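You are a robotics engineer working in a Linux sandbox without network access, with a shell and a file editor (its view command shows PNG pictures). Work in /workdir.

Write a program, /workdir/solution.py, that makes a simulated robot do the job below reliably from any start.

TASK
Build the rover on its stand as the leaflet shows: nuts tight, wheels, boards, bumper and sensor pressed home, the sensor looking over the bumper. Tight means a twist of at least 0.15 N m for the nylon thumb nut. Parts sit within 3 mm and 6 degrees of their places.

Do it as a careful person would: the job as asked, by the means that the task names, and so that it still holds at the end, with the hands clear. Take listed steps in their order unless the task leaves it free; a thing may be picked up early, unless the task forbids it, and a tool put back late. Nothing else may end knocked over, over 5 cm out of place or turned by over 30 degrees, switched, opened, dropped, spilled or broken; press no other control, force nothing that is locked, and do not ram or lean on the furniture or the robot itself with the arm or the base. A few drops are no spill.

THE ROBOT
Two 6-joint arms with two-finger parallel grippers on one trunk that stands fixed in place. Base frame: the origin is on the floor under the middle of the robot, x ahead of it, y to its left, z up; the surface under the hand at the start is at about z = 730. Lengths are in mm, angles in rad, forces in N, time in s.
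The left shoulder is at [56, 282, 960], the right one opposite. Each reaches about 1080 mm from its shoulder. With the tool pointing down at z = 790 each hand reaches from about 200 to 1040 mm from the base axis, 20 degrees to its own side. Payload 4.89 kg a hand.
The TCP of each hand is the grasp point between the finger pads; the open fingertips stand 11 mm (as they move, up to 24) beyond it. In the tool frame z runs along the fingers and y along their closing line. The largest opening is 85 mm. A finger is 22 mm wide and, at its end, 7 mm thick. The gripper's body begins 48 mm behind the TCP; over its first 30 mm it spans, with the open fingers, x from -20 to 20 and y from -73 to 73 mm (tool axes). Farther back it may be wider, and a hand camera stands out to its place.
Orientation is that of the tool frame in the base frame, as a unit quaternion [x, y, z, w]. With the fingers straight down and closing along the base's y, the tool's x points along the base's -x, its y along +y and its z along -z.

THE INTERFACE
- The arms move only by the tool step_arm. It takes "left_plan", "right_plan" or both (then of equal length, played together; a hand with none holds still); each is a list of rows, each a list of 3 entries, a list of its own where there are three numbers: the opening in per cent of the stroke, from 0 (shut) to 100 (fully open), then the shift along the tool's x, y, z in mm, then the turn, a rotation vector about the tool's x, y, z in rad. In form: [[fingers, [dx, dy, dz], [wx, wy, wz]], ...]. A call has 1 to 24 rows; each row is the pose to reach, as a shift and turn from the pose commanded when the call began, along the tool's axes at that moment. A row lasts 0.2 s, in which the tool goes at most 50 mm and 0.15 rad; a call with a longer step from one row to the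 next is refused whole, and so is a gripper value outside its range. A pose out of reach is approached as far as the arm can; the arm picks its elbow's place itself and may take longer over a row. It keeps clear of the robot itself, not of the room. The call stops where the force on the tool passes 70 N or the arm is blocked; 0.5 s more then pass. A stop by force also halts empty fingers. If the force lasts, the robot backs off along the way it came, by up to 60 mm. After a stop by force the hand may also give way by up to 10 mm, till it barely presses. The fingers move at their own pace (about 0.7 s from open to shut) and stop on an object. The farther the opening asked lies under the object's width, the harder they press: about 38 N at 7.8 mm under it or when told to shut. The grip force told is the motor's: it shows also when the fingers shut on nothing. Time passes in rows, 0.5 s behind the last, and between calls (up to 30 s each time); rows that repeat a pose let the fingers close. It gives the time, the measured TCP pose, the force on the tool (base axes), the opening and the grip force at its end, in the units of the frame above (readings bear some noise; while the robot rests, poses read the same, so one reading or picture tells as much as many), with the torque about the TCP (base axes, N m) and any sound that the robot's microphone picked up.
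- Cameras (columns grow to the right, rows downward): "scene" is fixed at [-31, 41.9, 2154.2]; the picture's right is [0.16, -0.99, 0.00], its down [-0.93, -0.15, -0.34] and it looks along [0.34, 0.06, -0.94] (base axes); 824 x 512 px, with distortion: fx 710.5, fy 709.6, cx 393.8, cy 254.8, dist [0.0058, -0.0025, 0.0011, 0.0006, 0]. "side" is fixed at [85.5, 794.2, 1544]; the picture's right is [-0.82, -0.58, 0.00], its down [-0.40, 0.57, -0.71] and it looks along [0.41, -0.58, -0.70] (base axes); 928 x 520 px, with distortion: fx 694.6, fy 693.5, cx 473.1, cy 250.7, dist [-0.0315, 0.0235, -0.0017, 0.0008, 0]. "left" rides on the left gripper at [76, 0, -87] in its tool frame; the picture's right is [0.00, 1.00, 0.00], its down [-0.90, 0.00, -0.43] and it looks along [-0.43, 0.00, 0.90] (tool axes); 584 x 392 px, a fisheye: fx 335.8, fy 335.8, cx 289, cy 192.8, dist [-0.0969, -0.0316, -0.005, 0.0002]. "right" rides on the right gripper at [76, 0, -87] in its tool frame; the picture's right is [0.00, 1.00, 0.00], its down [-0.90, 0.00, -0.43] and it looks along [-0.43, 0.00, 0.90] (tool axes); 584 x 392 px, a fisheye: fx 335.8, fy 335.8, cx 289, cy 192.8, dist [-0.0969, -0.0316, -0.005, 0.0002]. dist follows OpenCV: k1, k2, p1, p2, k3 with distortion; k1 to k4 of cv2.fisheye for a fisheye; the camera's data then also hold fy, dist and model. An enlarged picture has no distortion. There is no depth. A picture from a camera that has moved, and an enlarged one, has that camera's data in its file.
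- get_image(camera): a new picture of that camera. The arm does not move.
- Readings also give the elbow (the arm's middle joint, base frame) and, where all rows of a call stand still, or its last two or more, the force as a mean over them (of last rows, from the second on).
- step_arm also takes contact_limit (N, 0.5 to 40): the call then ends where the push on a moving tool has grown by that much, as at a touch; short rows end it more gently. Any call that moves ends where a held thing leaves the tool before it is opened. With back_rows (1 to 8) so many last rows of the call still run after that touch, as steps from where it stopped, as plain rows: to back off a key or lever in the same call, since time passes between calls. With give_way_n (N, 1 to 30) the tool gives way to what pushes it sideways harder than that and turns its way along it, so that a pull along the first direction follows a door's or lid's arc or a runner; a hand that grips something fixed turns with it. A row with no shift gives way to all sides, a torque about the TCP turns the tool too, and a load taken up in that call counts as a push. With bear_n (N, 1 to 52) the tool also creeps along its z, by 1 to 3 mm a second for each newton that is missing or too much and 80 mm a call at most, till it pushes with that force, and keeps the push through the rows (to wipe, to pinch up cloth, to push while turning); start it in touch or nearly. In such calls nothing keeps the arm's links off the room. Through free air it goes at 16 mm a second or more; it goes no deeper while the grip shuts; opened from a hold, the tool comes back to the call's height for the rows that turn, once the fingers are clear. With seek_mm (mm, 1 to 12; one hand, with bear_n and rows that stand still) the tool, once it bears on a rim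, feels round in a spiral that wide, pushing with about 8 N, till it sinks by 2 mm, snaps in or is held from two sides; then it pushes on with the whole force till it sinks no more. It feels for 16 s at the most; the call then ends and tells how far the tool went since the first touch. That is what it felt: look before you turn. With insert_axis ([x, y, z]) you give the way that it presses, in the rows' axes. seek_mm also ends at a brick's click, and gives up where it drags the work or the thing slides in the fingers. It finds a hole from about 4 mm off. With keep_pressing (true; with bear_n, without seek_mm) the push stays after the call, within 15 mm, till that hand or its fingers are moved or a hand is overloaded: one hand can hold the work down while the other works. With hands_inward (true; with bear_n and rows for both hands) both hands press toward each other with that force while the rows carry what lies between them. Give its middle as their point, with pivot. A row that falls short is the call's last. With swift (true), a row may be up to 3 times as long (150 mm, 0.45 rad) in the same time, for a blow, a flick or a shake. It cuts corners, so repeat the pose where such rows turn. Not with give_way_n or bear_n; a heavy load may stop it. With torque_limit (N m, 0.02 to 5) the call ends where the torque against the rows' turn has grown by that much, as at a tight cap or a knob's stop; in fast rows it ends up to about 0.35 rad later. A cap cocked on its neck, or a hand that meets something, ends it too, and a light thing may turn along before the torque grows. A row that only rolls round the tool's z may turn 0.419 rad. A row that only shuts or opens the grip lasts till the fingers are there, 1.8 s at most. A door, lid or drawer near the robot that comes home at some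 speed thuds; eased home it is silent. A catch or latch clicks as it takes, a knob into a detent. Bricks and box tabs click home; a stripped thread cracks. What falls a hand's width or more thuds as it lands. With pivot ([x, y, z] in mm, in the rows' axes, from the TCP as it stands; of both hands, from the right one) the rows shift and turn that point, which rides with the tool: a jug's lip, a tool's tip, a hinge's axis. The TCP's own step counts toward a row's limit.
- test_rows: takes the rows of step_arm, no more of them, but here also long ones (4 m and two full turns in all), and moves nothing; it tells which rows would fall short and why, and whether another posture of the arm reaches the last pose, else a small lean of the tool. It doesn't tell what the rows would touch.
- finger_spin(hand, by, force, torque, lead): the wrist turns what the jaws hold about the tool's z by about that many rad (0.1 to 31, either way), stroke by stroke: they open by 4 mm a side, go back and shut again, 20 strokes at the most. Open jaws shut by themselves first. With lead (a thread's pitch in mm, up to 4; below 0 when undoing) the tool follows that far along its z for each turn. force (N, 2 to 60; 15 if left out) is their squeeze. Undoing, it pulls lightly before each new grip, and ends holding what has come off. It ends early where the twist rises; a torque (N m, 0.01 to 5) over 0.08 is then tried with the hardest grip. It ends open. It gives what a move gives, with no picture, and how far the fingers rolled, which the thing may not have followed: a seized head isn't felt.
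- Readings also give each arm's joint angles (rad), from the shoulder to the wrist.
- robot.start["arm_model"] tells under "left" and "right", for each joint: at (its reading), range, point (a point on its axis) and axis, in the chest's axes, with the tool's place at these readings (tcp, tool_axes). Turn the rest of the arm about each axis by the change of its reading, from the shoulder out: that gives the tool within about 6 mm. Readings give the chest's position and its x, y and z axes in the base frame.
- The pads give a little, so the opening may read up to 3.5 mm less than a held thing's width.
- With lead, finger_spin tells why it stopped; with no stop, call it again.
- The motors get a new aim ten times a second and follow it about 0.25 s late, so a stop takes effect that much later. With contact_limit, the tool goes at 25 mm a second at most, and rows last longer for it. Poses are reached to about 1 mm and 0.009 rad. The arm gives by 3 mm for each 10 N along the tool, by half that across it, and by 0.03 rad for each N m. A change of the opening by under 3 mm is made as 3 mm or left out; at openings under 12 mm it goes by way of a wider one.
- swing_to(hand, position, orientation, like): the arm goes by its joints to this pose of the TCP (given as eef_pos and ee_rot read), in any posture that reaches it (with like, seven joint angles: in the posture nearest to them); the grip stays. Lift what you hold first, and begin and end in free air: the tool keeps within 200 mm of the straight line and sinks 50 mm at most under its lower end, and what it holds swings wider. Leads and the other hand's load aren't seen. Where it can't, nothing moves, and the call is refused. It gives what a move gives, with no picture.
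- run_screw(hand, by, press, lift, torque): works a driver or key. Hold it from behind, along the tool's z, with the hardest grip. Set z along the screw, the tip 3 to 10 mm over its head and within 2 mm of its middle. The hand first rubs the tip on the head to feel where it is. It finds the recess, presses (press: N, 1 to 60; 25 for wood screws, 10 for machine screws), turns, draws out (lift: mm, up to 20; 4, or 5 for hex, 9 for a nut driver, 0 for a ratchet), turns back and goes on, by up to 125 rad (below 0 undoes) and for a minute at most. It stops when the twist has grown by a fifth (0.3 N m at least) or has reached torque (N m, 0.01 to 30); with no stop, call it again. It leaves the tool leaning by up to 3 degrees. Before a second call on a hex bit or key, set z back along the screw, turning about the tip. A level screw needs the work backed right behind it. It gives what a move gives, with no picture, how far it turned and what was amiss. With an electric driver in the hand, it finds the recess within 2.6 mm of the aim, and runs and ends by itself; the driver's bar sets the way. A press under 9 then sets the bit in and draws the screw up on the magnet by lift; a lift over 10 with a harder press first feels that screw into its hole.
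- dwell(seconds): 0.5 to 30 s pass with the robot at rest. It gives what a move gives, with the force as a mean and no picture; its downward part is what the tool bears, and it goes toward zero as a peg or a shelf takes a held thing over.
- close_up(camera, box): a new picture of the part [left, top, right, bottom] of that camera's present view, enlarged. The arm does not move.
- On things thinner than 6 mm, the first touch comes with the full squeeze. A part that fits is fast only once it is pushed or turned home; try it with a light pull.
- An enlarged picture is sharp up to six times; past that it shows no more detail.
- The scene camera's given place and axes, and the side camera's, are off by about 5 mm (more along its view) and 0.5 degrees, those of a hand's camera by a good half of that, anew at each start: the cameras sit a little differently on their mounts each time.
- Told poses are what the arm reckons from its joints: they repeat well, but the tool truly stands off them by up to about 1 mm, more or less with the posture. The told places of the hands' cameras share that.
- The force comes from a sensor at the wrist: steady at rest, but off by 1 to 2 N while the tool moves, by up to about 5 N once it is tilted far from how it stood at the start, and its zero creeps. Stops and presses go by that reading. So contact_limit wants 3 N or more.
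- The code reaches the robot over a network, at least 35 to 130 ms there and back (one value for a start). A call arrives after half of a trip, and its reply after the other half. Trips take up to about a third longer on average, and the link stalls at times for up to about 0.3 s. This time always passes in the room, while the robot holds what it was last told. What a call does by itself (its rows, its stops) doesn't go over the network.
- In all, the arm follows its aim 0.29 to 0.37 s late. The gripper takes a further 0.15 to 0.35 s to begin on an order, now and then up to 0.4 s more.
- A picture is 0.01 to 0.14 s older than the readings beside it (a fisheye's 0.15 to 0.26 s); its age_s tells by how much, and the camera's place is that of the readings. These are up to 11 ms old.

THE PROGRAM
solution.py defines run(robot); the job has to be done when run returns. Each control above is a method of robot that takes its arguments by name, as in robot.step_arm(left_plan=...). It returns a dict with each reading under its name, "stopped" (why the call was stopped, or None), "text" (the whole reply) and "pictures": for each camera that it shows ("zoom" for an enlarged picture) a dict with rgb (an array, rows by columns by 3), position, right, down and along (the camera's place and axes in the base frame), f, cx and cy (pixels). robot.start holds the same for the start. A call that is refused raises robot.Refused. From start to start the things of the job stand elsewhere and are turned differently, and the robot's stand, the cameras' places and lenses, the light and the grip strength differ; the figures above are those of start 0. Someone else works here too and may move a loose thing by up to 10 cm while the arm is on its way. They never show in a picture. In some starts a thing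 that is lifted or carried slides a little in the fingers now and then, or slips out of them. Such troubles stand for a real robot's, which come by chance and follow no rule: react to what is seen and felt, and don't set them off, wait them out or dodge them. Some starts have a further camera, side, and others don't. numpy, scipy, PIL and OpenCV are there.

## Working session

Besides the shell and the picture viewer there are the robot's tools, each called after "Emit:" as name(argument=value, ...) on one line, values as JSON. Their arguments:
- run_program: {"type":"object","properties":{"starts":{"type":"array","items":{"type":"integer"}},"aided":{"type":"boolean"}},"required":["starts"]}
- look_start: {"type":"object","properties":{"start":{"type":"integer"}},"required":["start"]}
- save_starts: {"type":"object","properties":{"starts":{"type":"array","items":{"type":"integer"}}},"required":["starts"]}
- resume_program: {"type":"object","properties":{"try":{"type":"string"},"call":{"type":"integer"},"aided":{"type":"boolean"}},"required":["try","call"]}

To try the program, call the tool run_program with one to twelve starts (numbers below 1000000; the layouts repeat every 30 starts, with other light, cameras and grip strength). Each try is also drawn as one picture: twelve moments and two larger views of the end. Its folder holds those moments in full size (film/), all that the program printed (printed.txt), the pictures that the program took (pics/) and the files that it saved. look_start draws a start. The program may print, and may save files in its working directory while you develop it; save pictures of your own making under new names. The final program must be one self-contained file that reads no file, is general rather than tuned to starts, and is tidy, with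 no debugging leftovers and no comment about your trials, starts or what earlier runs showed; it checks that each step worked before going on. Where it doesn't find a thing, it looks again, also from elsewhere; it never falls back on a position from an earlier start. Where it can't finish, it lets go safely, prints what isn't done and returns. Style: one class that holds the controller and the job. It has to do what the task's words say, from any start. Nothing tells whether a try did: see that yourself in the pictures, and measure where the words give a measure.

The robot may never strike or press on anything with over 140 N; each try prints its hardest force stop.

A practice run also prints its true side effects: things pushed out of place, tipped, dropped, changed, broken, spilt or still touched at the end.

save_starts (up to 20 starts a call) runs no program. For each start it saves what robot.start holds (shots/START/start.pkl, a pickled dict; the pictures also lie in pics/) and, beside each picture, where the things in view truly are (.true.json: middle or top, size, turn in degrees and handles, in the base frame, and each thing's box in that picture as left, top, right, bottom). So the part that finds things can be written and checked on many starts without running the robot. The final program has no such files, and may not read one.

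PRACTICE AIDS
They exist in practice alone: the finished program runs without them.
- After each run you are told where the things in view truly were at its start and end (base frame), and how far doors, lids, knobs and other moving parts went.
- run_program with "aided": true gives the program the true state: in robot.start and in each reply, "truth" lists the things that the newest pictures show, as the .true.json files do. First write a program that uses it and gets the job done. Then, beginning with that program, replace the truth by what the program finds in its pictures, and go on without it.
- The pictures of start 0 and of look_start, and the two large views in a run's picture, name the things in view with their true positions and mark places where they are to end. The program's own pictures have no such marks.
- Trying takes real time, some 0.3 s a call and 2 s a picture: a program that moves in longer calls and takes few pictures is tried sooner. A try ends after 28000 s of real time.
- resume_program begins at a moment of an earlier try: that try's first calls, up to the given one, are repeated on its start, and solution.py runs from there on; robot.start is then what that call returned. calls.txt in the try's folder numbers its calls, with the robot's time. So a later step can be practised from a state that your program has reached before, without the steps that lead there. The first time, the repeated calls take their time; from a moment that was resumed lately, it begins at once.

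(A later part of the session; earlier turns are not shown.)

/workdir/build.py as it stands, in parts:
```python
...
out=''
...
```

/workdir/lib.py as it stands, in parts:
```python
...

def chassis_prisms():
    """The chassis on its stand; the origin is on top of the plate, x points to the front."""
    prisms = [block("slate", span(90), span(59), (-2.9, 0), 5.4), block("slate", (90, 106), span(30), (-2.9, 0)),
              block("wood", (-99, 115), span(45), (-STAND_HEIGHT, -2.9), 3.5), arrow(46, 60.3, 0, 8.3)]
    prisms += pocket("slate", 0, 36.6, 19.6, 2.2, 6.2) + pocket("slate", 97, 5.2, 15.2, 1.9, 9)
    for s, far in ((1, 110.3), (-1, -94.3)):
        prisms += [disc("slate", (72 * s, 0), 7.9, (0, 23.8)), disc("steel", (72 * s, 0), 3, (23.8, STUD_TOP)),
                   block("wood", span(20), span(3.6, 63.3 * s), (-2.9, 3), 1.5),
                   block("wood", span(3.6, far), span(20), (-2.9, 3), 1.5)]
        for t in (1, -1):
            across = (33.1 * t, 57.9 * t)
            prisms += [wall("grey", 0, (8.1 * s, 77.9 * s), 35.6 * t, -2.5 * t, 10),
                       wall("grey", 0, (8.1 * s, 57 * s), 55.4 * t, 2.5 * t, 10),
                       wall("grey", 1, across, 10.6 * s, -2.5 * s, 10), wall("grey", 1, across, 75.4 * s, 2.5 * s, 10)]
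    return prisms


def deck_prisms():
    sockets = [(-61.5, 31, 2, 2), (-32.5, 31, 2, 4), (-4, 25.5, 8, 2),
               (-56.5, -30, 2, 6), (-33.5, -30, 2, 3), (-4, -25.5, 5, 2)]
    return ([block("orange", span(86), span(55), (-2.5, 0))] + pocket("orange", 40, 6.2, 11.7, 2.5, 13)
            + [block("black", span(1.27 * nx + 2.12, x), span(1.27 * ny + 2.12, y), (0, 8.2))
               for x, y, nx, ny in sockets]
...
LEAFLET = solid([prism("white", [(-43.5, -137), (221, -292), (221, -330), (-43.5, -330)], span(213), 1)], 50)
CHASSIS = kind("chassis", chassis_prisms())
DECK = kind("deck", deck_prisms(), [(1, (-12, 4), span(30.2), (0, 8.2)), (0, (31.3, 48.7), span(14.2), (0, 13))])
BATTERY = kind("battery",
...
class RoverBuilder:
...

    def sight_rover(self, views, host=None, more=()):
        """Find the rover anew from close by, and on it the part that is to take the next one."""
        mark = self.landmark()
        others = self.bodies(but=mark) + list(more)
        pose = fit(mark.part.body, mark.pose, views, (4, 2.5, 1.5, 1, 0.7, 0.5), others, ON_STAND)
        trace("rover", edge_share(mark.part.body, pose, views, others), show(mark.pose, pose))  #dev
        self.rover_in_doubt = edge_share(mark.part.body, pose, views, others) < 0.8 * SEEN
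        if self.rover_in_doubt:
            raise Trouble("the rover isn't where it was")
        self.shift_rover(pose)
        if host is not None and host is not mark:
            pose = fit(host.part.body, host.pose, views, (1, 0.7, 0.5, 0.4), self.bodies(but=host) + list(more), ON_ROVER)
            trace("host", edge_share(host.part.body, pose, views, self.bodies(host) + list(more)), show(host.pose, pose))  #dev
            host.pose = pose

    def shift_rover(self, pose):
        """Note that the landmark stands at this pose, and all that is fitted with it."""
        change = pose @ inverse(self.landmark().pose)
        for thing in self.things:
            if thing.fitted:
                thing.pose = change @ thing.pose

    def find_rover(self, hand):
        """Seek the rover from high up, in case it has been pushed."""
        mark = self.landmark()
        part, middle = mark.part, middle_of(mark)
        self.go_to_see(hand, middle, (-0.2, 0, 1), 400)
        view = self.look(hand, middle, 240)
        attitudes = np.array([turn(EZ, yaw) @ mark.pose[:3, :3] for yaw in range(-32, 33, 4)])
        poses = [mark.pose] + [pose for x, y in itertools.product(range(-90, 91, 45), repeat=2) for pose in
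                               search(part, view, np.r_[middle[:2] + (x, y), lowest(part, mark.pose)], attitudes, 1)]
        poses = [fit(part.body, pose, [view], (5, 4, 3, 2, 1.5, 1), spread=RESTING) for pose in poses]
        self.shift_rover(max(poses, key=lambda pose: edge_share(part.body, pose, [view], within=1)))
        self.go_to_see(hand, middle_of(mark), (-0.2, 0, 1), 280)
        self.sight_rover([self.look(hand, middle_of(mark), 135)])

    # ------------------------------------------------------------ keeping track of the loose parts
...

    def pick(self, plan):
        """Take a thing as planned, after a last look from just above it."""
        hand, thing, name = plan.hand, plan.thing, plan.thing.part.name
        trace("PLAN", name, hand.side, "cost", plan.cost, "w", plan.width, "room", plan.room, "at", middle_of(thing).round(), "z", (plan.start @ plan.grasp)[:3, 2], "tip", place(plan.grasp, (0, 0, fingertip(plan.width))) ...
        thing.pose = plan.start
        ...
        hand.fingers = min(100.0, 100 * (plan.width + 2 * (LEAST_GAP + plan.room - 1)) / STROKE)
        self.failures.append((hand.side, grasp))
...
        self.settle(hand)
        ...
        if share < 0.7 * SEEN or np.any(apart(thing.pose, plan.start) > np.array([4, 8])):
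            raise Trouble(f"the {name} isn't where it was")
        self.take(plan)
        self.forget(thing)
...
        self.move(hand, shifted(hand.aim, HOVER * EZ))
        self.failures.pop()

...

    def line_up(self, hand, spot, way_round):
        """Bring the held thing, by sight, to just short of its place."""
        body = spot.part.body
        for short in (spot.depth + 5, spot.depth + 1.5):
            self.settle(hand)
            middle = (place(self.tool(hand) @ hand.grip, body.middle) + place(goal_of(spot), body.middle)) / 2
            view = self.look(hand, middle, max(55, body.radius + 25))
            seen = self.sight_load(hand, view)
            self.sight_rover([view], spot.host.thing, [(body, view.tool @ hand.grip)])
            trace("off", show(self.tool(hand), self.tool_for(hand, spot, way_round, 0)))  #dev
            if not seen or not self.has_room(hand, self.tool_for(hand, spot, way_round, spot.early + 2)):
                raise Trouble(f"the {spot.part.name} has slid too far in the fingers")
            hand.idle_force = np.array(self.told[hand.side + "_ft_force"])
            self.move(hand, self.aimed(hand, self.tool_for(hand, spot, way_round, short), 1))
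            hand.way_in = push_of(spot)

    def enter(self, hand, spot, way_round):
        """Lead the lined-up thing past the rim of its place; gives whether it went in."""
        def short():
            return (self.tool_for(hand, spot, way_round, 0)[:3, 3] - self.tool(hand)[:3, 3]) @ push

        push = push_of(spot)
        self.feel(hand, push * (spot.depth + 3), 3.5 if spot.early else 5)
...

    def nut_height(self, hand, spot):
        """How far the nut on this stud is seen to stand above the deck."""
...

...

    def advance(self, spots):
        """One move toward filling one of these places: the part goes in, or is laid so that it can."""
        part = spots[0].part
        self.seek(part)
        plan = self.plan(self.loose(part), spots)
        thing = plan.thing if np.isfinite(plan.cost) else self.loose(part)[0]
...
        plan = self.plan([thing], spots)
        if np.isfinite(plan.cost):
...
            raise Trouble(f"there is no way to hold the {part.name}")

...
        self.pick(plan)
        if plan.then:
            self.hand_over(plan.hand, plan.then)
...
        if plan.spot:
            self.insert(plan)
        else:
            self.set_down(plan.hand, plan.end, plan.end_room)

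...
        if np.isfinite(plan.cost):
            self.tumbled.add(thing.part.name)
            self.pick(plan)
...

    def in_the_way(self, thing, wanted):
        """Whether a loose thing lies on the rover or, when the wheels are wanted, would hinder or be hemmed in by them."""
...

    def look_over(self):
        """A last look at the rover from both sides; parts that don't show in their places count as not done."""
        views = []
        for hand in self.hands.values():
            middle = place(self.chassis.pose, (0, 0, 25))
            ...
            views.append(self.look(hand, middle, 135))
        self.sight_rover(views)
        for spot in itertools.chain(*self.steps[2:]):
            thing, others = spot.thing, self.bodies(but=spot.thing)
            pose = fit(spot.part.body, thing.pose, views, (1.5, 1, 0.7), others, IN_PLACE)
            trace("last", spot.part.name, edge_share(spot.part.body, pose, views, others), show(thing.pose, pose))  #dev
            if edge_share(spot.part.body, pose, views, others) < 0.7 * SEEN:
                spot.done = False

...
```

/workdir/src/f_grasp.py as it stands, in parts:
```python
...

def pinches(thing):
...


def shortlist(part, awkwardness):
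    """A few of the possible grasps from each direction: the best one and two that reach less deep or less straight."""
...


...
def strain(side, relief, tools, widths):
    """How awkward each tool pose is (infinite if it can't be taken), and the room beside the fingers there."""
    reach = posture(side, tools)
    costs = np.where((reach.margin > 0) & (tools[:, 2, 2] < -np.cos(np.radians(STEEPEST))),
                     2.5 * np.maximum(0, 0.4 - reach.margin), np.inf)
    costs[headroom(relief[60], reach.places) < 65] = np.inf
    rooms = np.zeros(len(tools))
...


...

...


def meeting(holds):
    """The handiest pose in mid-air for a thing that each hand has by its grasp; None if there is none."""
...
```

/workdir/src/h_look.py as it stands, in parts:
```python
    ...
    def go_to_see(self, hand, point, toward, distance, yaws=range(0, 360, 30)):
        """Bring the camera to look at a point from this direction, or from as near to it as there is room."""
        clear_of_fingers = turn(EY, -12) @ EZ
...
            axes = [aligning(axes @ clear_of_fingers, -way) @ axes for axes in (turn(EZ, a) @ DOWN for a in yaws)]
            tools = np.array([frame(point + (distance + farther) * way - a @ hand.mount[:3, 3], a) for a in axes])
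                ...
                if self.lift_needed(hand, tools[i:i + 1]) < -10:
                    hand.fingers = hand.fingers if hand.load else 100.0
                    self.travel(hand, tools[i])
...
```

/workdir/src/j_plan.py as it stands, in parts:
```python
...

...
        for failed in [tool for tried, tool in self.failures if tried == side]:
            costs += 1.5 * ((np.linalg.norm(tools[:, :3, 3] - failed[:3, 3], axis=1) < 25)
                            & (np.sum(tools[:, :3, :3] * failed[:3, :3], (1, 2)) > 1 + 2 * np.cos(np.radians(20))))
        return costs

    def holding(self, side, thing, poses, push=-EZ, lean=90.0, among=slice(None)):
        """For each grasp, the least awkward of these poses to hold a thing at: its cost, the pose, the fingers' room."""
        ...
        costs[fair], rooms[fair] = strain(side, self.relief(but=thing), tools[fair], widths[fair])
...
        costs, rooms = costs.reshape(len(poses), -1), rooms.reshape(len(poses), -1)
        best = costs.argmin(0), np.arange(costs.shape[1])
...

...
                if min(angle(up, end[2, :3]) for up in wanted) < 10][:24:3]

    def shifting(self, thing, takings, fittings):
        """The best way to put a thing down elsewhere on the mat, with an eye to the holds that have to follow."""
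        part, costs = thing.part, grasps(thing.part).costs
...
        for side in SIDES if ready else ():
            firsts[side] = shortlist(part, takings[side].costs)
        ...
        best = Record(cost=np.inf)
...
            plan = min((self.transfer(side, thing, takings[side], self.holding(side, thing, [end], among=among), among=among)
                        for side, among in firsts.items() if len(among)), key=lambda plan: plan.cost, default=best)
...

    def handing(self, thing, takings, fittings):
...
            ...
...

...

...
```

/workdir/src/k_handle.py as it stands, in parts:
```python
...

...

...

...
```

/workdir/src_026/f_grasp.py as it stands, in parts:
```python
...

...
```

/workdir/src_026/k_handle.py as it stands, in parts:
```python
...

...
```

```bash
cd /workdir && cat > e31.py <<'EOF'
from ed import *
# 2 looking from own side
sub('h','''        clear_of_fingers = turn(EY, -12) @ EZ
        for farther, upright in ((0, 0), (50, 0), (0, 1), (80, 1), (200, 4)):
            way = unit(unit(toward) + upright * EZ)
''','''        clear_of_fingers = turn(EY, -12) @ EZ
        home = unit((SHOULDER * [1, SIDES[hand.side], 1] - point) * [1, 1, 0])
        for farther, upright, homeward in ((0, 0, 0), (50, 0, 0), (0, 1, 0), (80, 1, 0), (200, 4, 0),
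                                           (50, 2, 1), (50, 2, 2), (100, 2, -1)):
            way = unit(unit(toward) + upright * EZ + homeward * home)
''')
sub('j','''        costs += (leans / 50) ** 2 + np.maximum(0, SIDES[side] * (self.bench[1, 3] - tools[:, 1, 3])) / 500
        for failed in [tool for tried, tool in self.failures if tried == side]:
            costs += 1.5 * ((np.linalg.norm(tools[:, :3, 3] - failed[:3, 3], axis=1) < 25)
                            & (np.sum(tools[:, :3, :3] * failed[:3, :3], (1, 2)) > 1 + 2 * np.cos(np.radians(20))))
''','''        costs += (leans / 50) ** 2 + self.misgivings(side, tools)
''')
sub('j','''    def holding(self, side''','''    def misgivings(self, side, tools):
        """What speaks against tool poses: that they lie on the other arm's side, or are like one that has failed."""
        across = np.maximum(0, SIDES[side] * (self.bench[1, 3] - tools[:, 1, 3]))
        costs = across / 500 + np.maximum(0, across - 300) / 50
        for failed in [tool for tried, tool in self.failures if tried == side]:
            costs += 1.5 * ((np.linalg.norm(tools[:, :3, 3] - failed[:3, 3], axis=1) < 25)
                            & (np.sum(tools[:, :3, :3] * failed[:3, :3], (1, 2)) > 1 + 2 * np.cos(np.radians(20))))
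        return costs

    def holding(self, side''')
# 7 hand-over ends with laying the part ready
sub('j','''    def shifting(self, thing, takings, fittings):''','''    def ready_poses(self, thing, fittings):
        """A few poses on free spots of the mat from which a thing can go straight into its place."""
        wanted = [EZ] if thing.part is WHEEL else [goal_of(spot)[2, :3] for _, spot, _ in fittings]
        return [end for end in self.resting_poses(thing, thing.part.rests)
                if min(angle(up, end[2, :3]) for up in wanted) < 10][:24:3]

    def shifting(self, thing, takings, fittings):''')
sub('j','''        ends = self.resting_poses(thing, part.rests)
        wanted = [EZ] if part is WHEEL else [goal_of(spot)[2, :3] for _, spot, _ in fittings]
        ready = [end for end in ends if min(angle(up, end[2, :3]) for up in wanted) < 10][:24:3]
        firsts, seconds = {}, []
''','''        ready, firsts, seconds = self.ready_poses(thing, fittings), {}, []
''')
sub('j','''        for end in ends:
            plan = min((self.transfer''','''        for end in self.resting_poses(thing, part.rests):
            plan = min((self.transfer''')
method('j','handing','''
    def handing(self, thing, takings, fittings):
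        """The best way to turn a thing over: one hand passes it, in the air, to the other, which lays it ready."""
        part, options, ready, pairs = thing.part, grasps(thing.part), self.ready_poses(thing, fittings), []
        for taker in self.hands.values() if ready else ():
            taking, leaving = takings[self.other(taker).side], self.holding(taker.side, thing, ready)
            pairs += [(options.costs[i] + taking.costs[i] + options.costs[j] + leaving.costs[j], i, j, taker, leaving)
                      for i in shortlist(part, taking.costs) for j in shortlist(part, leaving.costs)]
        for cost, i, j, taker, leaving in sorted(pairs, key=lambda pair: pair[0])[:4000]:
            giver = self.other(taker)
            for same in part.turns[::6 if part.round else 1]:
                first, second = (options.tools[i], options.widths[i]), (same @ options.tools[j], options.widths[j])
                if not can_share(first, second):
                    continue
                between = meeting({giver.side: first[0], taker.side: second[0]})
                if between is not None:
                    then = Record(hand=taker, thing=thing, spot=None, grasp=second[0], width=second[1], start=between,
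                                  end=leaving.poses[j] @ inverse(same), end_room=leaving.rooms[j])
                    return Record(cost=cost + HANDING_OVER, hand=giver, thing=thing, grasp=first[0], width=first[1],
                                  start=takings[giver.side].poses[i], room=takings[giver.side].rooms[i], then=then)
        return Record(cost=np.inf)

    def pinching(self, thing):
        """The best way to get any hold at all of a thing that is hemmed in."""
        tools, widths, costs = map(np.array, zip(*pinches(thing)))
        plans = []
        for side, hand in self.hands.items():
            awkwardness, rooms = strain(side, self.relief(but=thing), tools, widths)
            total = costs + awkwardness + self.misgivings(side, tools)
            i = total.argmin()
            plans.append(Record(cost=total[i], hand=hand, thing=thing, grasp=inverse(thing.pose) @ tools[i],
                                width=widths[i], start=thing.pose, room=rooms[i]))
        return min(plans, key=lambda plan: plan.cost)
''')
sub('f','''def meeting(holds):''','''def can_share(first, second):
    """Whether two hands can hold a thing at once, each by a grasp and at a width, and either can let go."""
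    return angle(first[0][:3, 2], second[0][:3, 2]) > 65 and clear_of(*first, *second) and clear_of(*second, *first)


def meeting(holds):''')
sub('f','''        ease = np.min([ease, posture(side, tools).margin, -SIDES[side] * tools[:, 1, 2] - 0.3, 0.6 - tools[:, 2, 2]], 0)
''','''        reach = posture(side, tools)
        ease = np.min([ease, reach.margin, -SIDES[side] * tools[:, 1, 2] - 0.3, 0.6 - tools[:, 2, 2],
                       (reach.places[:, :, 2].min(1) - TABLE - 160) / 200], 0)
''')
sub('f','''def shortlist(part''','''def pinches(thing):
    """All ways to get a thing between the fingertips from above, by its faces or not: tool pose, width, how poor."""
    middle = middle_of(thing)
    skin = place(thing.pose, surface(thing.part.body.prisms, 2)) - middle
    for yaw, roll, pitch in itertools.product(range(0, 360, 15), (0, -20, 20), (0, -20, 20, -40, 40, -55, 55)):
        axes = turn(EZ, yaw) @ turn(EX, roll) @ turn(EY, pitch) @ DOWN
        points = skin @ axes
        for aside, bite in itertools.product((0, -7, 7, -14, 14, -22, 22), (4, 8)):
            off = np.abs(points[:, 0] - aside)
            if np.sum(off < 8) > 30:
                tip = points[off < 8, 2].min() + bite
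                taken, near = (points[(off < 12 + more) & (points[:, 2] < tip + more)] for more in (0, 4))
                low, high = taken[:, 1].min(), taken[:, 1].max()
                across = taken[taken[:, 1] > high - 1.5].mean(0) - taken[taken[:, 1] < low + 1.5].mean(0)
                wedge = np.ptp(near[:, 1]) - (high - low)
                if 5 < high - low < 75:
                    width = 2 * round((high - low) / 2)
                    yield (frame(middle + axes @ [aside, (low + high) / 2, tip - fingertip(width)], axes), width,
                           abs(aside) / 15 + 4 / bite + wedge / 4 + angle(across, EY) / 25)


def shortlist(part''')
# 3 draw out
sub('k','''        trace("PLAN", name, hand.side, "cost", plan.cost, "w", plan.width, "rooms", plan.room, plan.end_room, "spot" if plan.spot else "pass" if plan.then else "shift", plan.end[:3, 3], "z", (plan.start @ plan.grasp)[:3, 2], (plan.end @ plan.grasp)[:3, 2], "tip", place(plan.grasp, (0, 0, fingertip(plan.width))))  #dev
''','''        trace("PLAN", name, hand.side, "cost", plan.cost, "w", plan.width, "room", plan.room, "at", middle_of(thing).round(), "z", (plan.start @ plan.grasp)[:3, 2], "tip", place(plan.grasp, (0, 0, fingertip(plan.width))), *(("spot" if plan.spot else "shift", plan.end_room, plan.end[:3, 3].round(), (plan.end @ plan.grasp)[:3, 2]) if hasattr(plan, "end") else ("pass" if hasattr(plan, "then") else "pinch",)))  #dev
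''')
sub('k','''        up = way_up(grasp)
        hand.fingers''','''        hand.fingers''')
sub('k','''shifted(grasp, HOVER * up))''','''shifted(grasp, HOVER * way_up(grasp)))''')
sub('k','''        self.failures.pop()
        self.forget(thing)
        if lowest(thing.part, thing.pose) > self.chassis.pose[2, 3] - 3 and thing.part not in (BATTERY, DECK):
            self.try_weight(plan, up)
        self.move(hand, shifted(hand.aim, HOVER * up))
''','''        self.forget(thing)
        if lowest(thing.part, thing.pose) < self.chassis.pose[2, 3] - 6:
            self.draw_out(plan)
        elif thing.part not in (BATTERY, DECK):
            self.try_weight(plan)
        self.move(hand, shifted(hand.aim, HOVER * EZ))
        self.failures.pop()
''')
sub('k','''    def try_weight(self, plan, up):''','''    def draw_out(self, plan):
        """Slide the held thing out from under whatever overhangs it, the shortest way."""
        hand, relief = plan.hand, self.relief()
        skin = place(self.tool(hand) @ hand.grip, surface(plan.thing.part.body.prisms, 3))
        cloud = place(self.tool(hand), np.vstack(gripper_points(round(plan.width))))
        if headroom(relief[2], skin) > -MAT_THICKNESS - 2:
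            return
        for length in range(4, 70, 4):
            shifts = [length * turn(EZ, a)[:, 0] + 2 * EZ for a in range(0, 360, 15)]
            free = [shift for shift in shifts if headroom(relief[4], skin + shift) > -1
                    and all(headroom(relief[0], cloud + share * shift) > -1 for share in (0.25, 0.5, 0.75, 1))]
            if free:
                shift = max(free, key=lambda shift: shift @ np.sum(free, 0))
                trace("draw", shift)  #dev
                self.move(hand, shifted(hand.aim, 2 * EZ))
                if not self.glide(hand, shifted(hand.aim, shift - 2 * EZ), 3, contact_limit=5):
                    return
                break
        if headroom(relief[0], place(self.tool(hand) @ hand.grip, plan.thing.part.body.corners)) < -MAT_THICKNESS - 2:
            self.release(hand, plan.room)
            raise Trouble(f"the {plan.thing.part.name} is caught under something")

    def try_weight(self, plan):''')
sub('k','''shifted(start, 6 * up))''','''shifted(start, 6 * EZ))''')
sub('k','''        held, wanted = (inverse(giver.grip), giver.width), (plan.grasp, plan.width)
''','''        held, wanted = (inverse(giver.grip), giver.width), (plan.grasp, plan.width)
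''')
method('l','advance','''
    def advance(self, spots):
        """One move toward filling one of these places: the part goes in, or is laid so that it can."""
        part = spots[0].part
        self.seek(part)
        plan = self.plan(self.loose(part), spots)
        thing = plan.thing if np.isfinite(plan.cost) else self.loose(part)[0]
        central = np.isfinite(plan.cost) and abs(middle_of(thing)[1] - self.bench[1, 3]) < 250
        self.inspect(thing, plan.hand if central else self.nearer_hand(middle_of(thing)))
        plan = self.plan([thing], spots)
        if np.isfinite(plan.cost):
            self.carry_out(plan)
        elif not self.free(thing):
            raise Trouble(f"there is no way to hold the {part.name}")

    def carry_out(self, plan):
        self.pick(plan)
        if plan.then:
            self.hand_over(plan.hand, plan.then)
            plan = plan.then
        if plan.spot:
            self.insert(plan)
        else:
            self.set_down(plan.hand, plan.end, plan.end_room)

    def free(self, thing):
        """Bring a thing that offers no proper hold into the open; gives whether there was a way."""
        plan = self.pinching(thing)
        if np.isfinite(plan.cost):
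            self.tumbled.add(thing.part.name)
            self.pick(plan)
            self.put_away(plan.hand)
        return np.isfinite(plan.cost)
''')
sub('l','''            self.pick(plan)
            self.set_down(plan.hand, plan.end, plan.end_room)
        else:
            thing.stays = True
''','''            self.carry_out(plan)
        else:
            thing.stays = not self.free(thing)
''')
EOF
python3 e31.py && python3 build.py lib
```

```text
2368 lines
```

```bash
cd /workdir && cat > t23.py <<'EOF'
import re,glob,numpy as np
rows=[]
for f in glob.glob('runs/025_start2[89]/trace.txt')+glob.glob('runs/025_start30/trace.txt')+glob.glob('runs/023*/trace.txt'):
    prev=None;name=None
    for l in open(f):
        if ' PLAN ' in l: name=l.split()[3]
        if '] off [' in l: prev=np.array(l.split('off [')[1].split(']')[0].split(),float)
        if '] in ' in l and prev is not None:
            lat=np.sort(np.abs(prev[:3]))[:2]; rows.append((name,np.hypot(*lat),np.linalg.norm(prev[3:]))); prev=None
for n in sorted({r[0] for r in rows}):
    a=np.array([r[1:] for r in rows if r[0]==n]); print(n,len(a),np.percentile(a[:,0],[50,90,100]).round(2),np.percentile(a[:,1],[50,90,100]).round(2))
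EOF
python3 t23.py
```

```text
battery 7 [0.55 0.85 0.93] [0.27 0.42 0.48]
controller 1 [0.19 0.19 0.19] [0.16 0.16 0.16]
deck 7 [0.48 0.7  0.82] [0.55 0.57 0.58]
motor 29 [0.48 0.8  0.87] [0.25 0.48 0.56]
nut 9 [0.6  0.88 0.94] [0.25 0.28 0.29]
receiver 1 [0.24 0.24 0.24] [0.41 0.41 0.41]
wheel 28 [0.91 1.34 2.04] [0.31 0.48 0.74]
```

```bash
cd /workdir && cat > e32.py <<'EOF'
from ed import *
method('b','chassis_prisms','''
def chassis_prisms():
    """The origin is on top of the plate, x points to the front."""
    prisms = [block("slate", span(90), span(59), (-2.9, 0), 5.4), block("slate", (90, 106), span(30), (-2.9, 0)),
              arrow(46, 60.3, 0, 8.3)]
    prisms += pocket("slate", 0, 36.6, 19.6, 2.2, 6.2) + pocket("slate", 97, 5.2, 15.2, 1.9, 9)
    for s in (1, -1):
        prisms += [disc("slate", (72 * s, 0), 7.9, (0, 23.8)), disc("steel", (72 * s, 0), 3, (23.8, STUD_TOP))]
        for t in (1, -1):
            across = (33.1 * t, 57.9 * t)
            prisms += [wall("grey", 0, (8.1 * s, 77.9 * s), 35.6 * t, -2.5 * t, 10),
                       wall("grey", 0, (8.1 * s, 57 * s), 55.4 * t, 2.5 * t, 10),
                       wall("grey", 1, across, 10.6 * s, -2.5 * s, 10), wall("grey", 1, across, 75.4 * s, 2.5 * s, 10)]
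    return prisms


def stand_prisms():
    """The stand, with the four fences between which the chassis lies, in the chassis's frame."""
    return ([block("wood", (-99, 115), span(45), (-STAND_HEIGHT, -2.9), 3.5)]
            + [block("wood", span(20), span(3.6, y), (-2.9, 3), 1.5) for y in span(63.3)]
            + [block("wood", span(3.6, x), span(20), (-2.9, 3), 1.5) for x in (-94.3, 110.3)])
''')
sub('b','''CHASSIS = kind("chassis", chassis_prisms())
''','''STAND, BARE_CHASSIS = solid(stand_prisms()), solid(chassis_prisms())
CHASSIS = kind("chassis", chassis_prisms() + stand_prisms())
''')
method('h','sight_rover','''
    def sight_rover(self, views, host=None, more=()):
        """Find the rover anew from close by, and on it the part that is to take the next one."""
        def best_from(starts, spread=ON_STAND):
            poses = [fit(body, start, views, (4, 2.5, 1.5, 1, 0.7, 0.5), others, spread) for start in starts]
            return max(((edge_share(body, pose, views, others), pose) for pose in poses), key=lambda pair: pair[0])

        mark = self.landmark()
        body, others = mark.part.body, self.bodies(but=mark) + list(more)
        share, pose = best_from([mark.pose])
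        if share < 0.66 or np.any(apart(mark.pose, pose) > np.array([1.5, 1])):
            steps = [np.eye(4)] + [step for s in (1, -1) for step in
                                   (frame(5 * s * EX), frame(5 * s * EY), frame(axes=turn(EZ, 3 * s)))]
            share, pose = best_from([pose @ step for step in steps])
            tilted = best_from([pose], ROUGHLY)
            if tilted[0] > share + 0.07:
                share, pose = tilted
        trace("rover", share, show(mark.pose, pose))  #dev
        self.rover_in_doubt = share < 0.8 * SEEN
        if self.rover_in_doubt:
            raise Trouble("the rover isn't where it was")
        self.shift_rover(pose)
        if host is not None and host is not mark:
            others = self.bodies(but=host) + list(more)
            pose = fit(host.part.body, host.pose, views, (1, 0.7, 0.5, 0.4), others, ON_ROVER)
            trace("host", edge_share(host.part.body, pose, views, others), show(host.pose, pose))  #dev
            host.pose = pose

    def sight_stand(self, views):
        """The pose of the stand by itself, and how well the pictures bear it out."""
        level = frame((*self.chassis.pose[:2, 3], self.bench[2, 3]), levelled(CHASSIS, self.chassis.pose)[0][:3, :3])
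        others = [(BARE_CHASSIS, self.chassis.pose)] + self.bodies(but=self.chassis)
        poses = [fit(STAND, level @ frame((x, y, 0)), views, (4, 2.5, 1.5, 1, 0.7, 0.5), others, RESTING)
                 for x, y in ((0, 0), (6, 0), (-6, 0), (0, 6), (0, -6))]
        return max(((pose, edge_share(STAND, pose, views, others)) for pose in poses), key=lambda pair: pair[1])
''')
method('k','line_up','''
    def line_up(self, hand, spot, way_round):
        """Bring the held thing, by sight, to just short of its place."""
        body = spot.part.body
        for short in spot.depth + np.array([5, 1.5, 1.5, 1.5]):
            self.settle(hand)
            middle = (place(self.tool(hand) @ hand.grip, body.middle) + place(goal_of(spot), body.middle)) / 2
            view = self.look(hand, middle, max(55, body.radius + 25))
            seen = self.sight_load(hand, view)
            self.sight_rover([view], spot.host.thing, [(body, view.tool @ hand.grip)])
            trace("off", show(self.tool(hand), self.tool_for(hand, spot, way_round, 0)))  #dev
            if not seen or not self.has_room(hand, self.tool_for(hand, spot, way_round, spot.early + 2)):
                raise Trouble(f"the {spot.part.name} has slid too far in the fingers")
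            hand.idle_force = np.array(self.told[hand.side + "_ft_force"])
            target = self.tool_for(hand, spot, way_round, short)
            off = step_between(self.tool(hand), target)
            self.move(hand, self.aimed(hand, target, 1))
            hand.way_in = push_of(spot)
            sideways, twist = np.linalg.norm(np.cross(off[:3], hand.way_in)), np.degrees(np.linalg.norm(off[3:]))
            if short < spot.depth + 2 and sideways < 1.5 and twist < 1.2:
                break
''')
EOF
python3 e32.py && python3 build.py lib && cat > t24.py <<'EOF'
exec(open('/workdir/lib.py').read())
import glob
def state(d,n):
    b=restore(None,[f for f in sorted(glob.glob(d+'/ck/*')) if int(f[-8:-4])<=n][-1]); return b
d='/workdir/runs/025_start31'
for n in (753,756,764,817,828,918,960,1030,1047,1311):
    v=load_view(f'{d}/views/{n:04d}.pkl'); b=state(d,n); b.things=v.things; b.chassis=v.things[0]
    t=time.time()
    try: b.sight_rover([v],more=[(v.load.part.body,v.tool@v.grip)] if v.load else [])
    except Trouble as e: print(e)
    print('   ',n,v.why,round(time.time()-t,1),'tilt',round(angle(b.chassis.pose[:3,2],EZ),2))
    if n in (1047,1311):
        p,s=b.sight_stand([v]); print('stand',s,show(b.chassis.pose,p))
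for d in sorted(glob.glob('/workdir/runs/0[12][489]_*')):
    fs=sorted(glob.glob(d+'/views/*.pkl'))[-2:]
    vs=[load_view(f) for f in fs]
    if not vs or vs[-1].why!='look_over': continue
    b=state(d,9999); b.things=vs[-1].things; b.chassis=b.things[0]; b.sight_rover(vs)
    p,s=b.sight_stand(vs); print(d[-12:],'stand',round(s,2),show(b.chassis.pose,p),'free',show(b.landmark().pose,fit(DECK.body,b.landmark().pose,vs,(2,1.5,1,.7,.5),b.bodies(b.landmark()),ROUGHLY)))
EOF
python3 t24.py
```

```text
2399 lines
[720 1624] rover 0.75 [-1.18 -1.53  0.85 -0.01 -0.   -3.41]
    753 line_up 0.8 tilt 0.14
[720 1624] rover 0.86 [-2.1   0.81  0.87 -0.01  0.   -3.5 ]
    756 line_up 0.7 tilt 0.15
[720 1624] rover 0.80 [-0.46  0.21  0.86  0.02 -0.   -0.63]
    764 line_up 0.8 tilt 0.16
[796 1789] rover 0.73 [ 0.64 -1.29  0.13 -0.03  0.01  0.37]
    817 line_up 0.1 tilt 0.12
[796 1789] rover 0.92 [ 0.01 -4.37  0.23 -2.23  0.11  3.89]
    828 line_up 0.8 tilt 2.22
[899 1993] rover 0.70 [ 2.06  3.52 -1.75 -0.02  0.02  0.17]
    918 line_up 0.7 tilt 0.17
[940 2060] rover 0.68 [-0.92 -0.49 -0.27 -0.02  0.02 -0.33]
    960 line_up 0.1 tilt 0.18
[1030 2236] rover 0.77 [-5.36  3.82 -1.   -1.43  2.69 -6.9 ]
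    1030 line_up 0.9 tilt 3.29
[1047 2266] rover 0.84 [ 0.3  -0.3   0.16 -0.02  0.04 -0.11]
    1047 find_rover 0.2 tilt 0.29
stand 0.8058940540392607 [ 6.83  0.69 -3.69  0.16 -0.25  5.58]
[1308 2789] rover 0.72 [ 0.14  0.51  0.18 -0.02  0.04 -0.  ]
    1311 inspect 0.2 tilt 0.55
stand 0.3306659226334935 [ 5.05  0.09 -3.8   0.47 -0.29  2.9 ]
[1299 3885] rover 0.86 [ 0.43 -0.04 -0.11 -0.01  0.01  0.1 ]
/018_start16 stand 0.73 [ 0.3   0.49  0.39 -0.14  0.31 -0.87] free [ 0.02 -0.   -0.   -0.03  0.04  0.  ]
[774 1689] rover 0.90 [ 0.13 -0.28  0.16  0.03 -0.    0.03]
/024_start20 stand 0.76 [-0.04 -0.62  0.58 -0.08 -0.09  1.91] free [-0.   -0.    0.    0.05 -0.01  0.01]
```

```bash
cd /workdir && cat > e33.py <<'EOF'
from ed import *
sub('h','if share < 0.66 or np.any','if share < 0.75 or np.any')
sub('l','''    def look_over(self):
        """A last look at the rover from both sides; parts that don't show in their places count as not done."""
        views = []
''','''    def reseat(self, stand):
        """Take the rover by its middle board, slide it between the fences of the stand and press it down."""
        thing = next(thing for thing in self.things if thing.part is CONTROLLER)
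        takings = {side: self.holding(side, thing, [thing.pose]) for side in SIDES}
        plan = min((self.transfer(side, thing, taking, taking) for side, taking in takings.items()),
                   key=lambda plan: plan.cost)
        if not np.isfinite(plan.cost):
            raise Trouble("there is no way to hold the rover")
        hand, change = plan.hand, stand @ inverse(self.chassis.pose)
        self.approach(plan)
        self.take(plan)
        hand.load, self.rover_in_doubt, end = None, True, change @ hand.aim
        self.move(hand, shifted(end, EZ * (hand.aim[2, 3] - end[2, 3])), stride=1)
        self.press_home(hand, -EZ, (8,))
        self.set_fingers(hand, plan.width + 2 + 2 * LEAST_GAP)
        self.shift_rover(change @ self.landmark().pose)
        self.withdraw(hand)

    def look_over(self):
        """A last look at the rover from both sides; parts that don't show in their places count as not done."""
        views = []
''')
sub('l','''        self.sight_rover(views)
        for spot in''','''        self.sight_rover(views)
        stand, share = self.sight_stand(views)
        trace("stand", share, show(self.chassis.pose, stand))  #dev
        if share > SEEN and np.any(apart(stand, self.chassis.pose) > np.array([2.2, 4])):
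            self.reseat(stand)
            raise Trouble("the chassis lay askew on its stand")
        for spot in''')
sub('k','''    def pick(self, plan):
        """Take a thing as planned, after a last look from just above it."""
        hand, thing, name = plan.hand, plan.thing, plan.thing.part.name
''','''    def approach(self, plan):
        """Bring the open fingers over a thing, and take a last look at it from there."""
        hand, thing, name = plan.hand, plan.thing, plan.thing.part.name
''')
sub('k','''        self.failures.append((hand.side, grasp))
        self.travel(hand, shifted(grasp, HOVER * way_up(grasp)))''','''        self.travel(hand, shifted(grasp, HOVER * way_up(grasp)))''')
sub('k','''            raise Trouble(f"the {name} isn't where it was")
        self.take(plan)
''','''            raise Trouble(f"the {name} isn't where it was")

    def pick(self, plan):
        """Take a thing as planned, and lift it."""
        hand, thing = plan.hand, plan.thing
        self.failures.append((hand.side, plan.start @ plan.grasp))
        self.approach(plan)
        self.take(plan)
''')
EOF
python3 e33.py && python3 build.py lib && cat > t25.py <<'EOF'
exec(open('/workdir/lib.py').read())
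import glob
DEV.file=open('/dev/null','w')
for d in sys.argv[1:]:
    d='/workdir/runs/'+d
    b=restore(None,sorted(glob.glob(d+'/ck/*'))[1]); n=m=0
    for f in sorted(glob.glob(d+'/views/*.pkl')):
        v=load_view(f)
        if v.why not in ('line_up','seated','nut_height'): continue
        b.things=v.things; b.chassis=v.things[0]; mark=b.landmark()
        more=[(v.load.part.body,v.tool@v.grip)] if v.load else []
        others=b.bodies(but=mark)+more
        p=fit(mark.part.body,mark.pose,[v],(4,2.5,1.5,1,.7,.5),others,ON_STAND); s=edge_share(mark.part.body,p,[v],others)
        try: b.sight_rover([v],more=more)
        except Trouble as e: print(e)
        n+=1; m+=s<0.75
        if np.any(apart(p,mark.pose)>np.array([.4,.4])): print(f[-25:],mark.part.name,round(s,2),round(edge_share(mark.part.body,mark.pose,[v],others),2),show(p,mark.pose))
    print(d,n,m,flush=True)
EOF
(python3 t25.py 025_start28 025_start29 023_start24 > o1.txt 2>&1 &) ; python3 t25.py 025_start30 023_start25 023_start26; sleep 5; cat o1.txt
```

```text
2427 lines
25_start30/views/0149.pkl chassis 0.72 0.75 [-0.06 -0.39  0.1  -0.03 -0.01 -0.11]
25_start30/views/0306.pkl chassis 0.71 0.73 [ 0.27 -0.    0.42 -0.01 -0.01 -0.7 ]
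25_start30/views/0369.pkl chassis 0.74 0.75 [ 0.26 -0.09 -0.05 -0.   -0.02  0.41]
25_start30/views/0396.pkl chassis 0.71 0.71 [ 0.06  0.16  0.19  0.03 -0.    0.43]
/workdir/runs/025_start30 51 19
23_start25/views/0168.pkl chassis 0.69 0.71 [-0.12 -0.55  0.04 -0.01 -0.02 -0.17]
23_start25/views/0176.pkl chassis 0.71 0.72 [-0.01 -0.46  0.06  0.05 -0.03 -0.04]
23_start25/views/0199.pkl chassis 0.69 0.71 [ 0.02 -0.43  0.05 -0.01 -0.    0.  ]
23_start25/views/0642.pkl chassis 0.62 0.63 [0.15 0.28 0.36 0.02 0.01 0.47]
/workdir/runs/023_start25 93 20
/workdir/runs/023_start26 89 14
/workdir/runs/025_start28 36 15
25_start29/views/0437.pkl chassis 0.71 0.71 [ 0.28 -0.22 -0.27 -0.01 -0.02  0.49]
/workdir/runs/025_start29 45 17
/workdir/runs/023_start24 90 17
```

```bash
cd /workdir && cat > xside.py <<'EOF'
# dev: drop parts beside the rover
SD = Record(rng=np.random.default_rng(5), n={}, most={}, default=2)
_insert = RoverBuilder.insert
def insert(self, plan):
    hand, part = plan.hand, plan.thing.part
    if SD.n.get(part.name, 0) >= SD.most.get(part.name, SD.default): return _insert(self, plan)
    SD.n[part.name] = SD.n.get(part.name, 0) + 1
    r = SD.rng
    x, y = (r.uniform(-70, 100), r.choice([-1, 1]) * r.uniform(52, 85)) if r.random() < 0.75 else (r.uniform(85, 120), r.uniform(-60, 60))
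    tool = hand.aim.copy()
    tool = shifted(tool, place(self.chassis.pose, (x, y, 0)) - place(tool @ hand.grip, part.body.middle))
    tool = shifted(tool, EZ * (self.lift_needed(hand, tool[None]) + r.uniform(3, 20)))
    self.travel(hand, tool)
    hand.load = None; self.set_fingers(hand, hand.width + 20); self.ask("dwell", seconds=1.5)
    point = place(self.tool(hand) @ hand.grip, part.body.middle)
    trace("INJECTED", part.name, "from rover", place(inverse(self.chassis.pose), point))
    self.lose(part, point)
    raise Trouble(f"injected drop of the {part.name}")
RoverBuilder.insert = insert
def displace(self, by):
    thing = next(t for t in self.things if t.part is CONTROLLER)
    takings = {side: self.holding(side, thing, [thing.pose]) for side in SIDES}
    plan = min((self.transfer(side, thing, taking, taking) for side, taking in takings.items()), key=lambda plan: plan.cost)
    hand = plan.hand; self.approach(plan); self.take(plan); hand.load = None
    self.move(hand, shifted(hand.aim, 10 * EZ), stride=2); self.move(hand, shifted(hand.aim, by), stride=2); self.move(hand, shifted(hand.aim, -6 * EZ), stride=1)
    self.set_fingers(hand, plan.width + 8); self.withdraw(hand); trace("DISPLACED", by)
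EOF
cat xside.py > x8.py; cat >> x8.py <<'EOF'
_assemble = RoverBuilder.assemble
def assemble(self):
    _assemble(self)
    checkpoint(self, "end")
    displace(self, np.array([0, 5., 0]))
    while not self.attempt(self.look_over): pass
RoverBuilder.assemble = assemble
def run(robot): resume(robot, '019_start20/ck/0432.pkl')
EOF
python3 build.py x8.py
```

```text
2463 lines
```

Emit:
resume_program(try="019_start20", call=432)

```text
start 20: the program ran to its end; ended at 2113 s after 603 calls; force stops 0; side effects: none; picture: runs/027_start20/film.png
truly, at the start (base frame, mm): battery pack middle [639.0, -153.0, 751.0], turned 113.0 degrees; gear motor middle [589.0, 218.0, 757.0], turned -89.0 degrees; gear motor middle [531.0, 313.0, 754.0], turned -121.0 degrees; gear motor middle [892.0, 307.0, 752.0], turned 119.0 degrees; gear motor middle [629.0, 358.0, 757.0], turned 41.0 degrees; top deck middle [758.0, 190.0, 749.0], turned -92.0 degrees; head servo middle [764.0, 87.0, 758.0], turned 96.0 degrees; rover wheel middle [596.0, -260.0, 751.0], turned -179.0 degrees; rover wheel middle [623.0, -332.0, 751.0], turned -90.0 degrees; rover wheel middle [903.0, -337.0, 740.0], turned 22.0 degrees; rover wheel middle [815.0, -259.0, 751.0], turned 177.0 degrees; nylon thumb nut middle [767.0, 408.0, 741.0], turned 9.0 degrees; nylon thumb nut middle [576.0, 113.0, 748.0], turned 132.0 degrees; drive controller middle [806.0, -335.0, 748.0], turned -90.0 degrees; motor driver board middle [779.0, -125.0, 752.0], turned 179.0 degrees; remote receiver middle [710.0, -294.0, 750.0], turned 73.0 degrees
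truly, at the end (base frame, mm): gear motor middle [780.0, -64.0, 785.0], turned 179.0 degrees; gear motor middle [694.0, -63.0, 785.0], turned 0.0 degrees; top deck middle [738.0, -10.0, 805.0], turned -91.0 degrees; head servo middle [617.0, 295.0, 758.0], turned 95.0 degrees; rover wheel middle [675.0, 59.0, 785.0], turned -1.0 degrees; rover wheel middle [673.0, -79.0, 785.0], turned 180.0 degrees; rover wheel middle [803.0, 57.0, 785.0], turned 0.0 degrees; rover wheel middle [801.0, -81.0, 785.0], turned -1.0 degrees; nylon thumb nut middle [810.0, -12.0, 807.0], turned -36.0 degrees; nylon thumb nut middle [666.0, -10.0, 807.0], turned -62.0 degrees; drive controller middle [632.0, -62.0, 771.0], turned -110.0 degrees; motor driver board middle [644.0, -193.0, 752.0], turned 29.0 degrees; remote receiver middle [710.0, -294.0, 750.0], turned 73.0 degrees; distance sensor middle [705.0, -232.0, 756.0], turned -164.0 degrees; front bumper middle [576.0, -15.0, 752.0], turned -90.0 degrees
Trouble: injected drop of the nut
Trouble: injected drop of the nut
Trouble: the controller slipped out of the fingers
Trouble: injected drop of the controller
Trouble: the fingers didn't close on the controller
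Trouble: the controller has been moved
Trouble: the fingers didn't close on the controller
Trouble: the fingers didn't close on the controller
Trouble: the fingers didn't close on the controller
Trouble: the controller has been moved
Stopped: the controller is nowhere to be seen
Not done: controller, receiver, motor driver, servo, sensor, bumper
```

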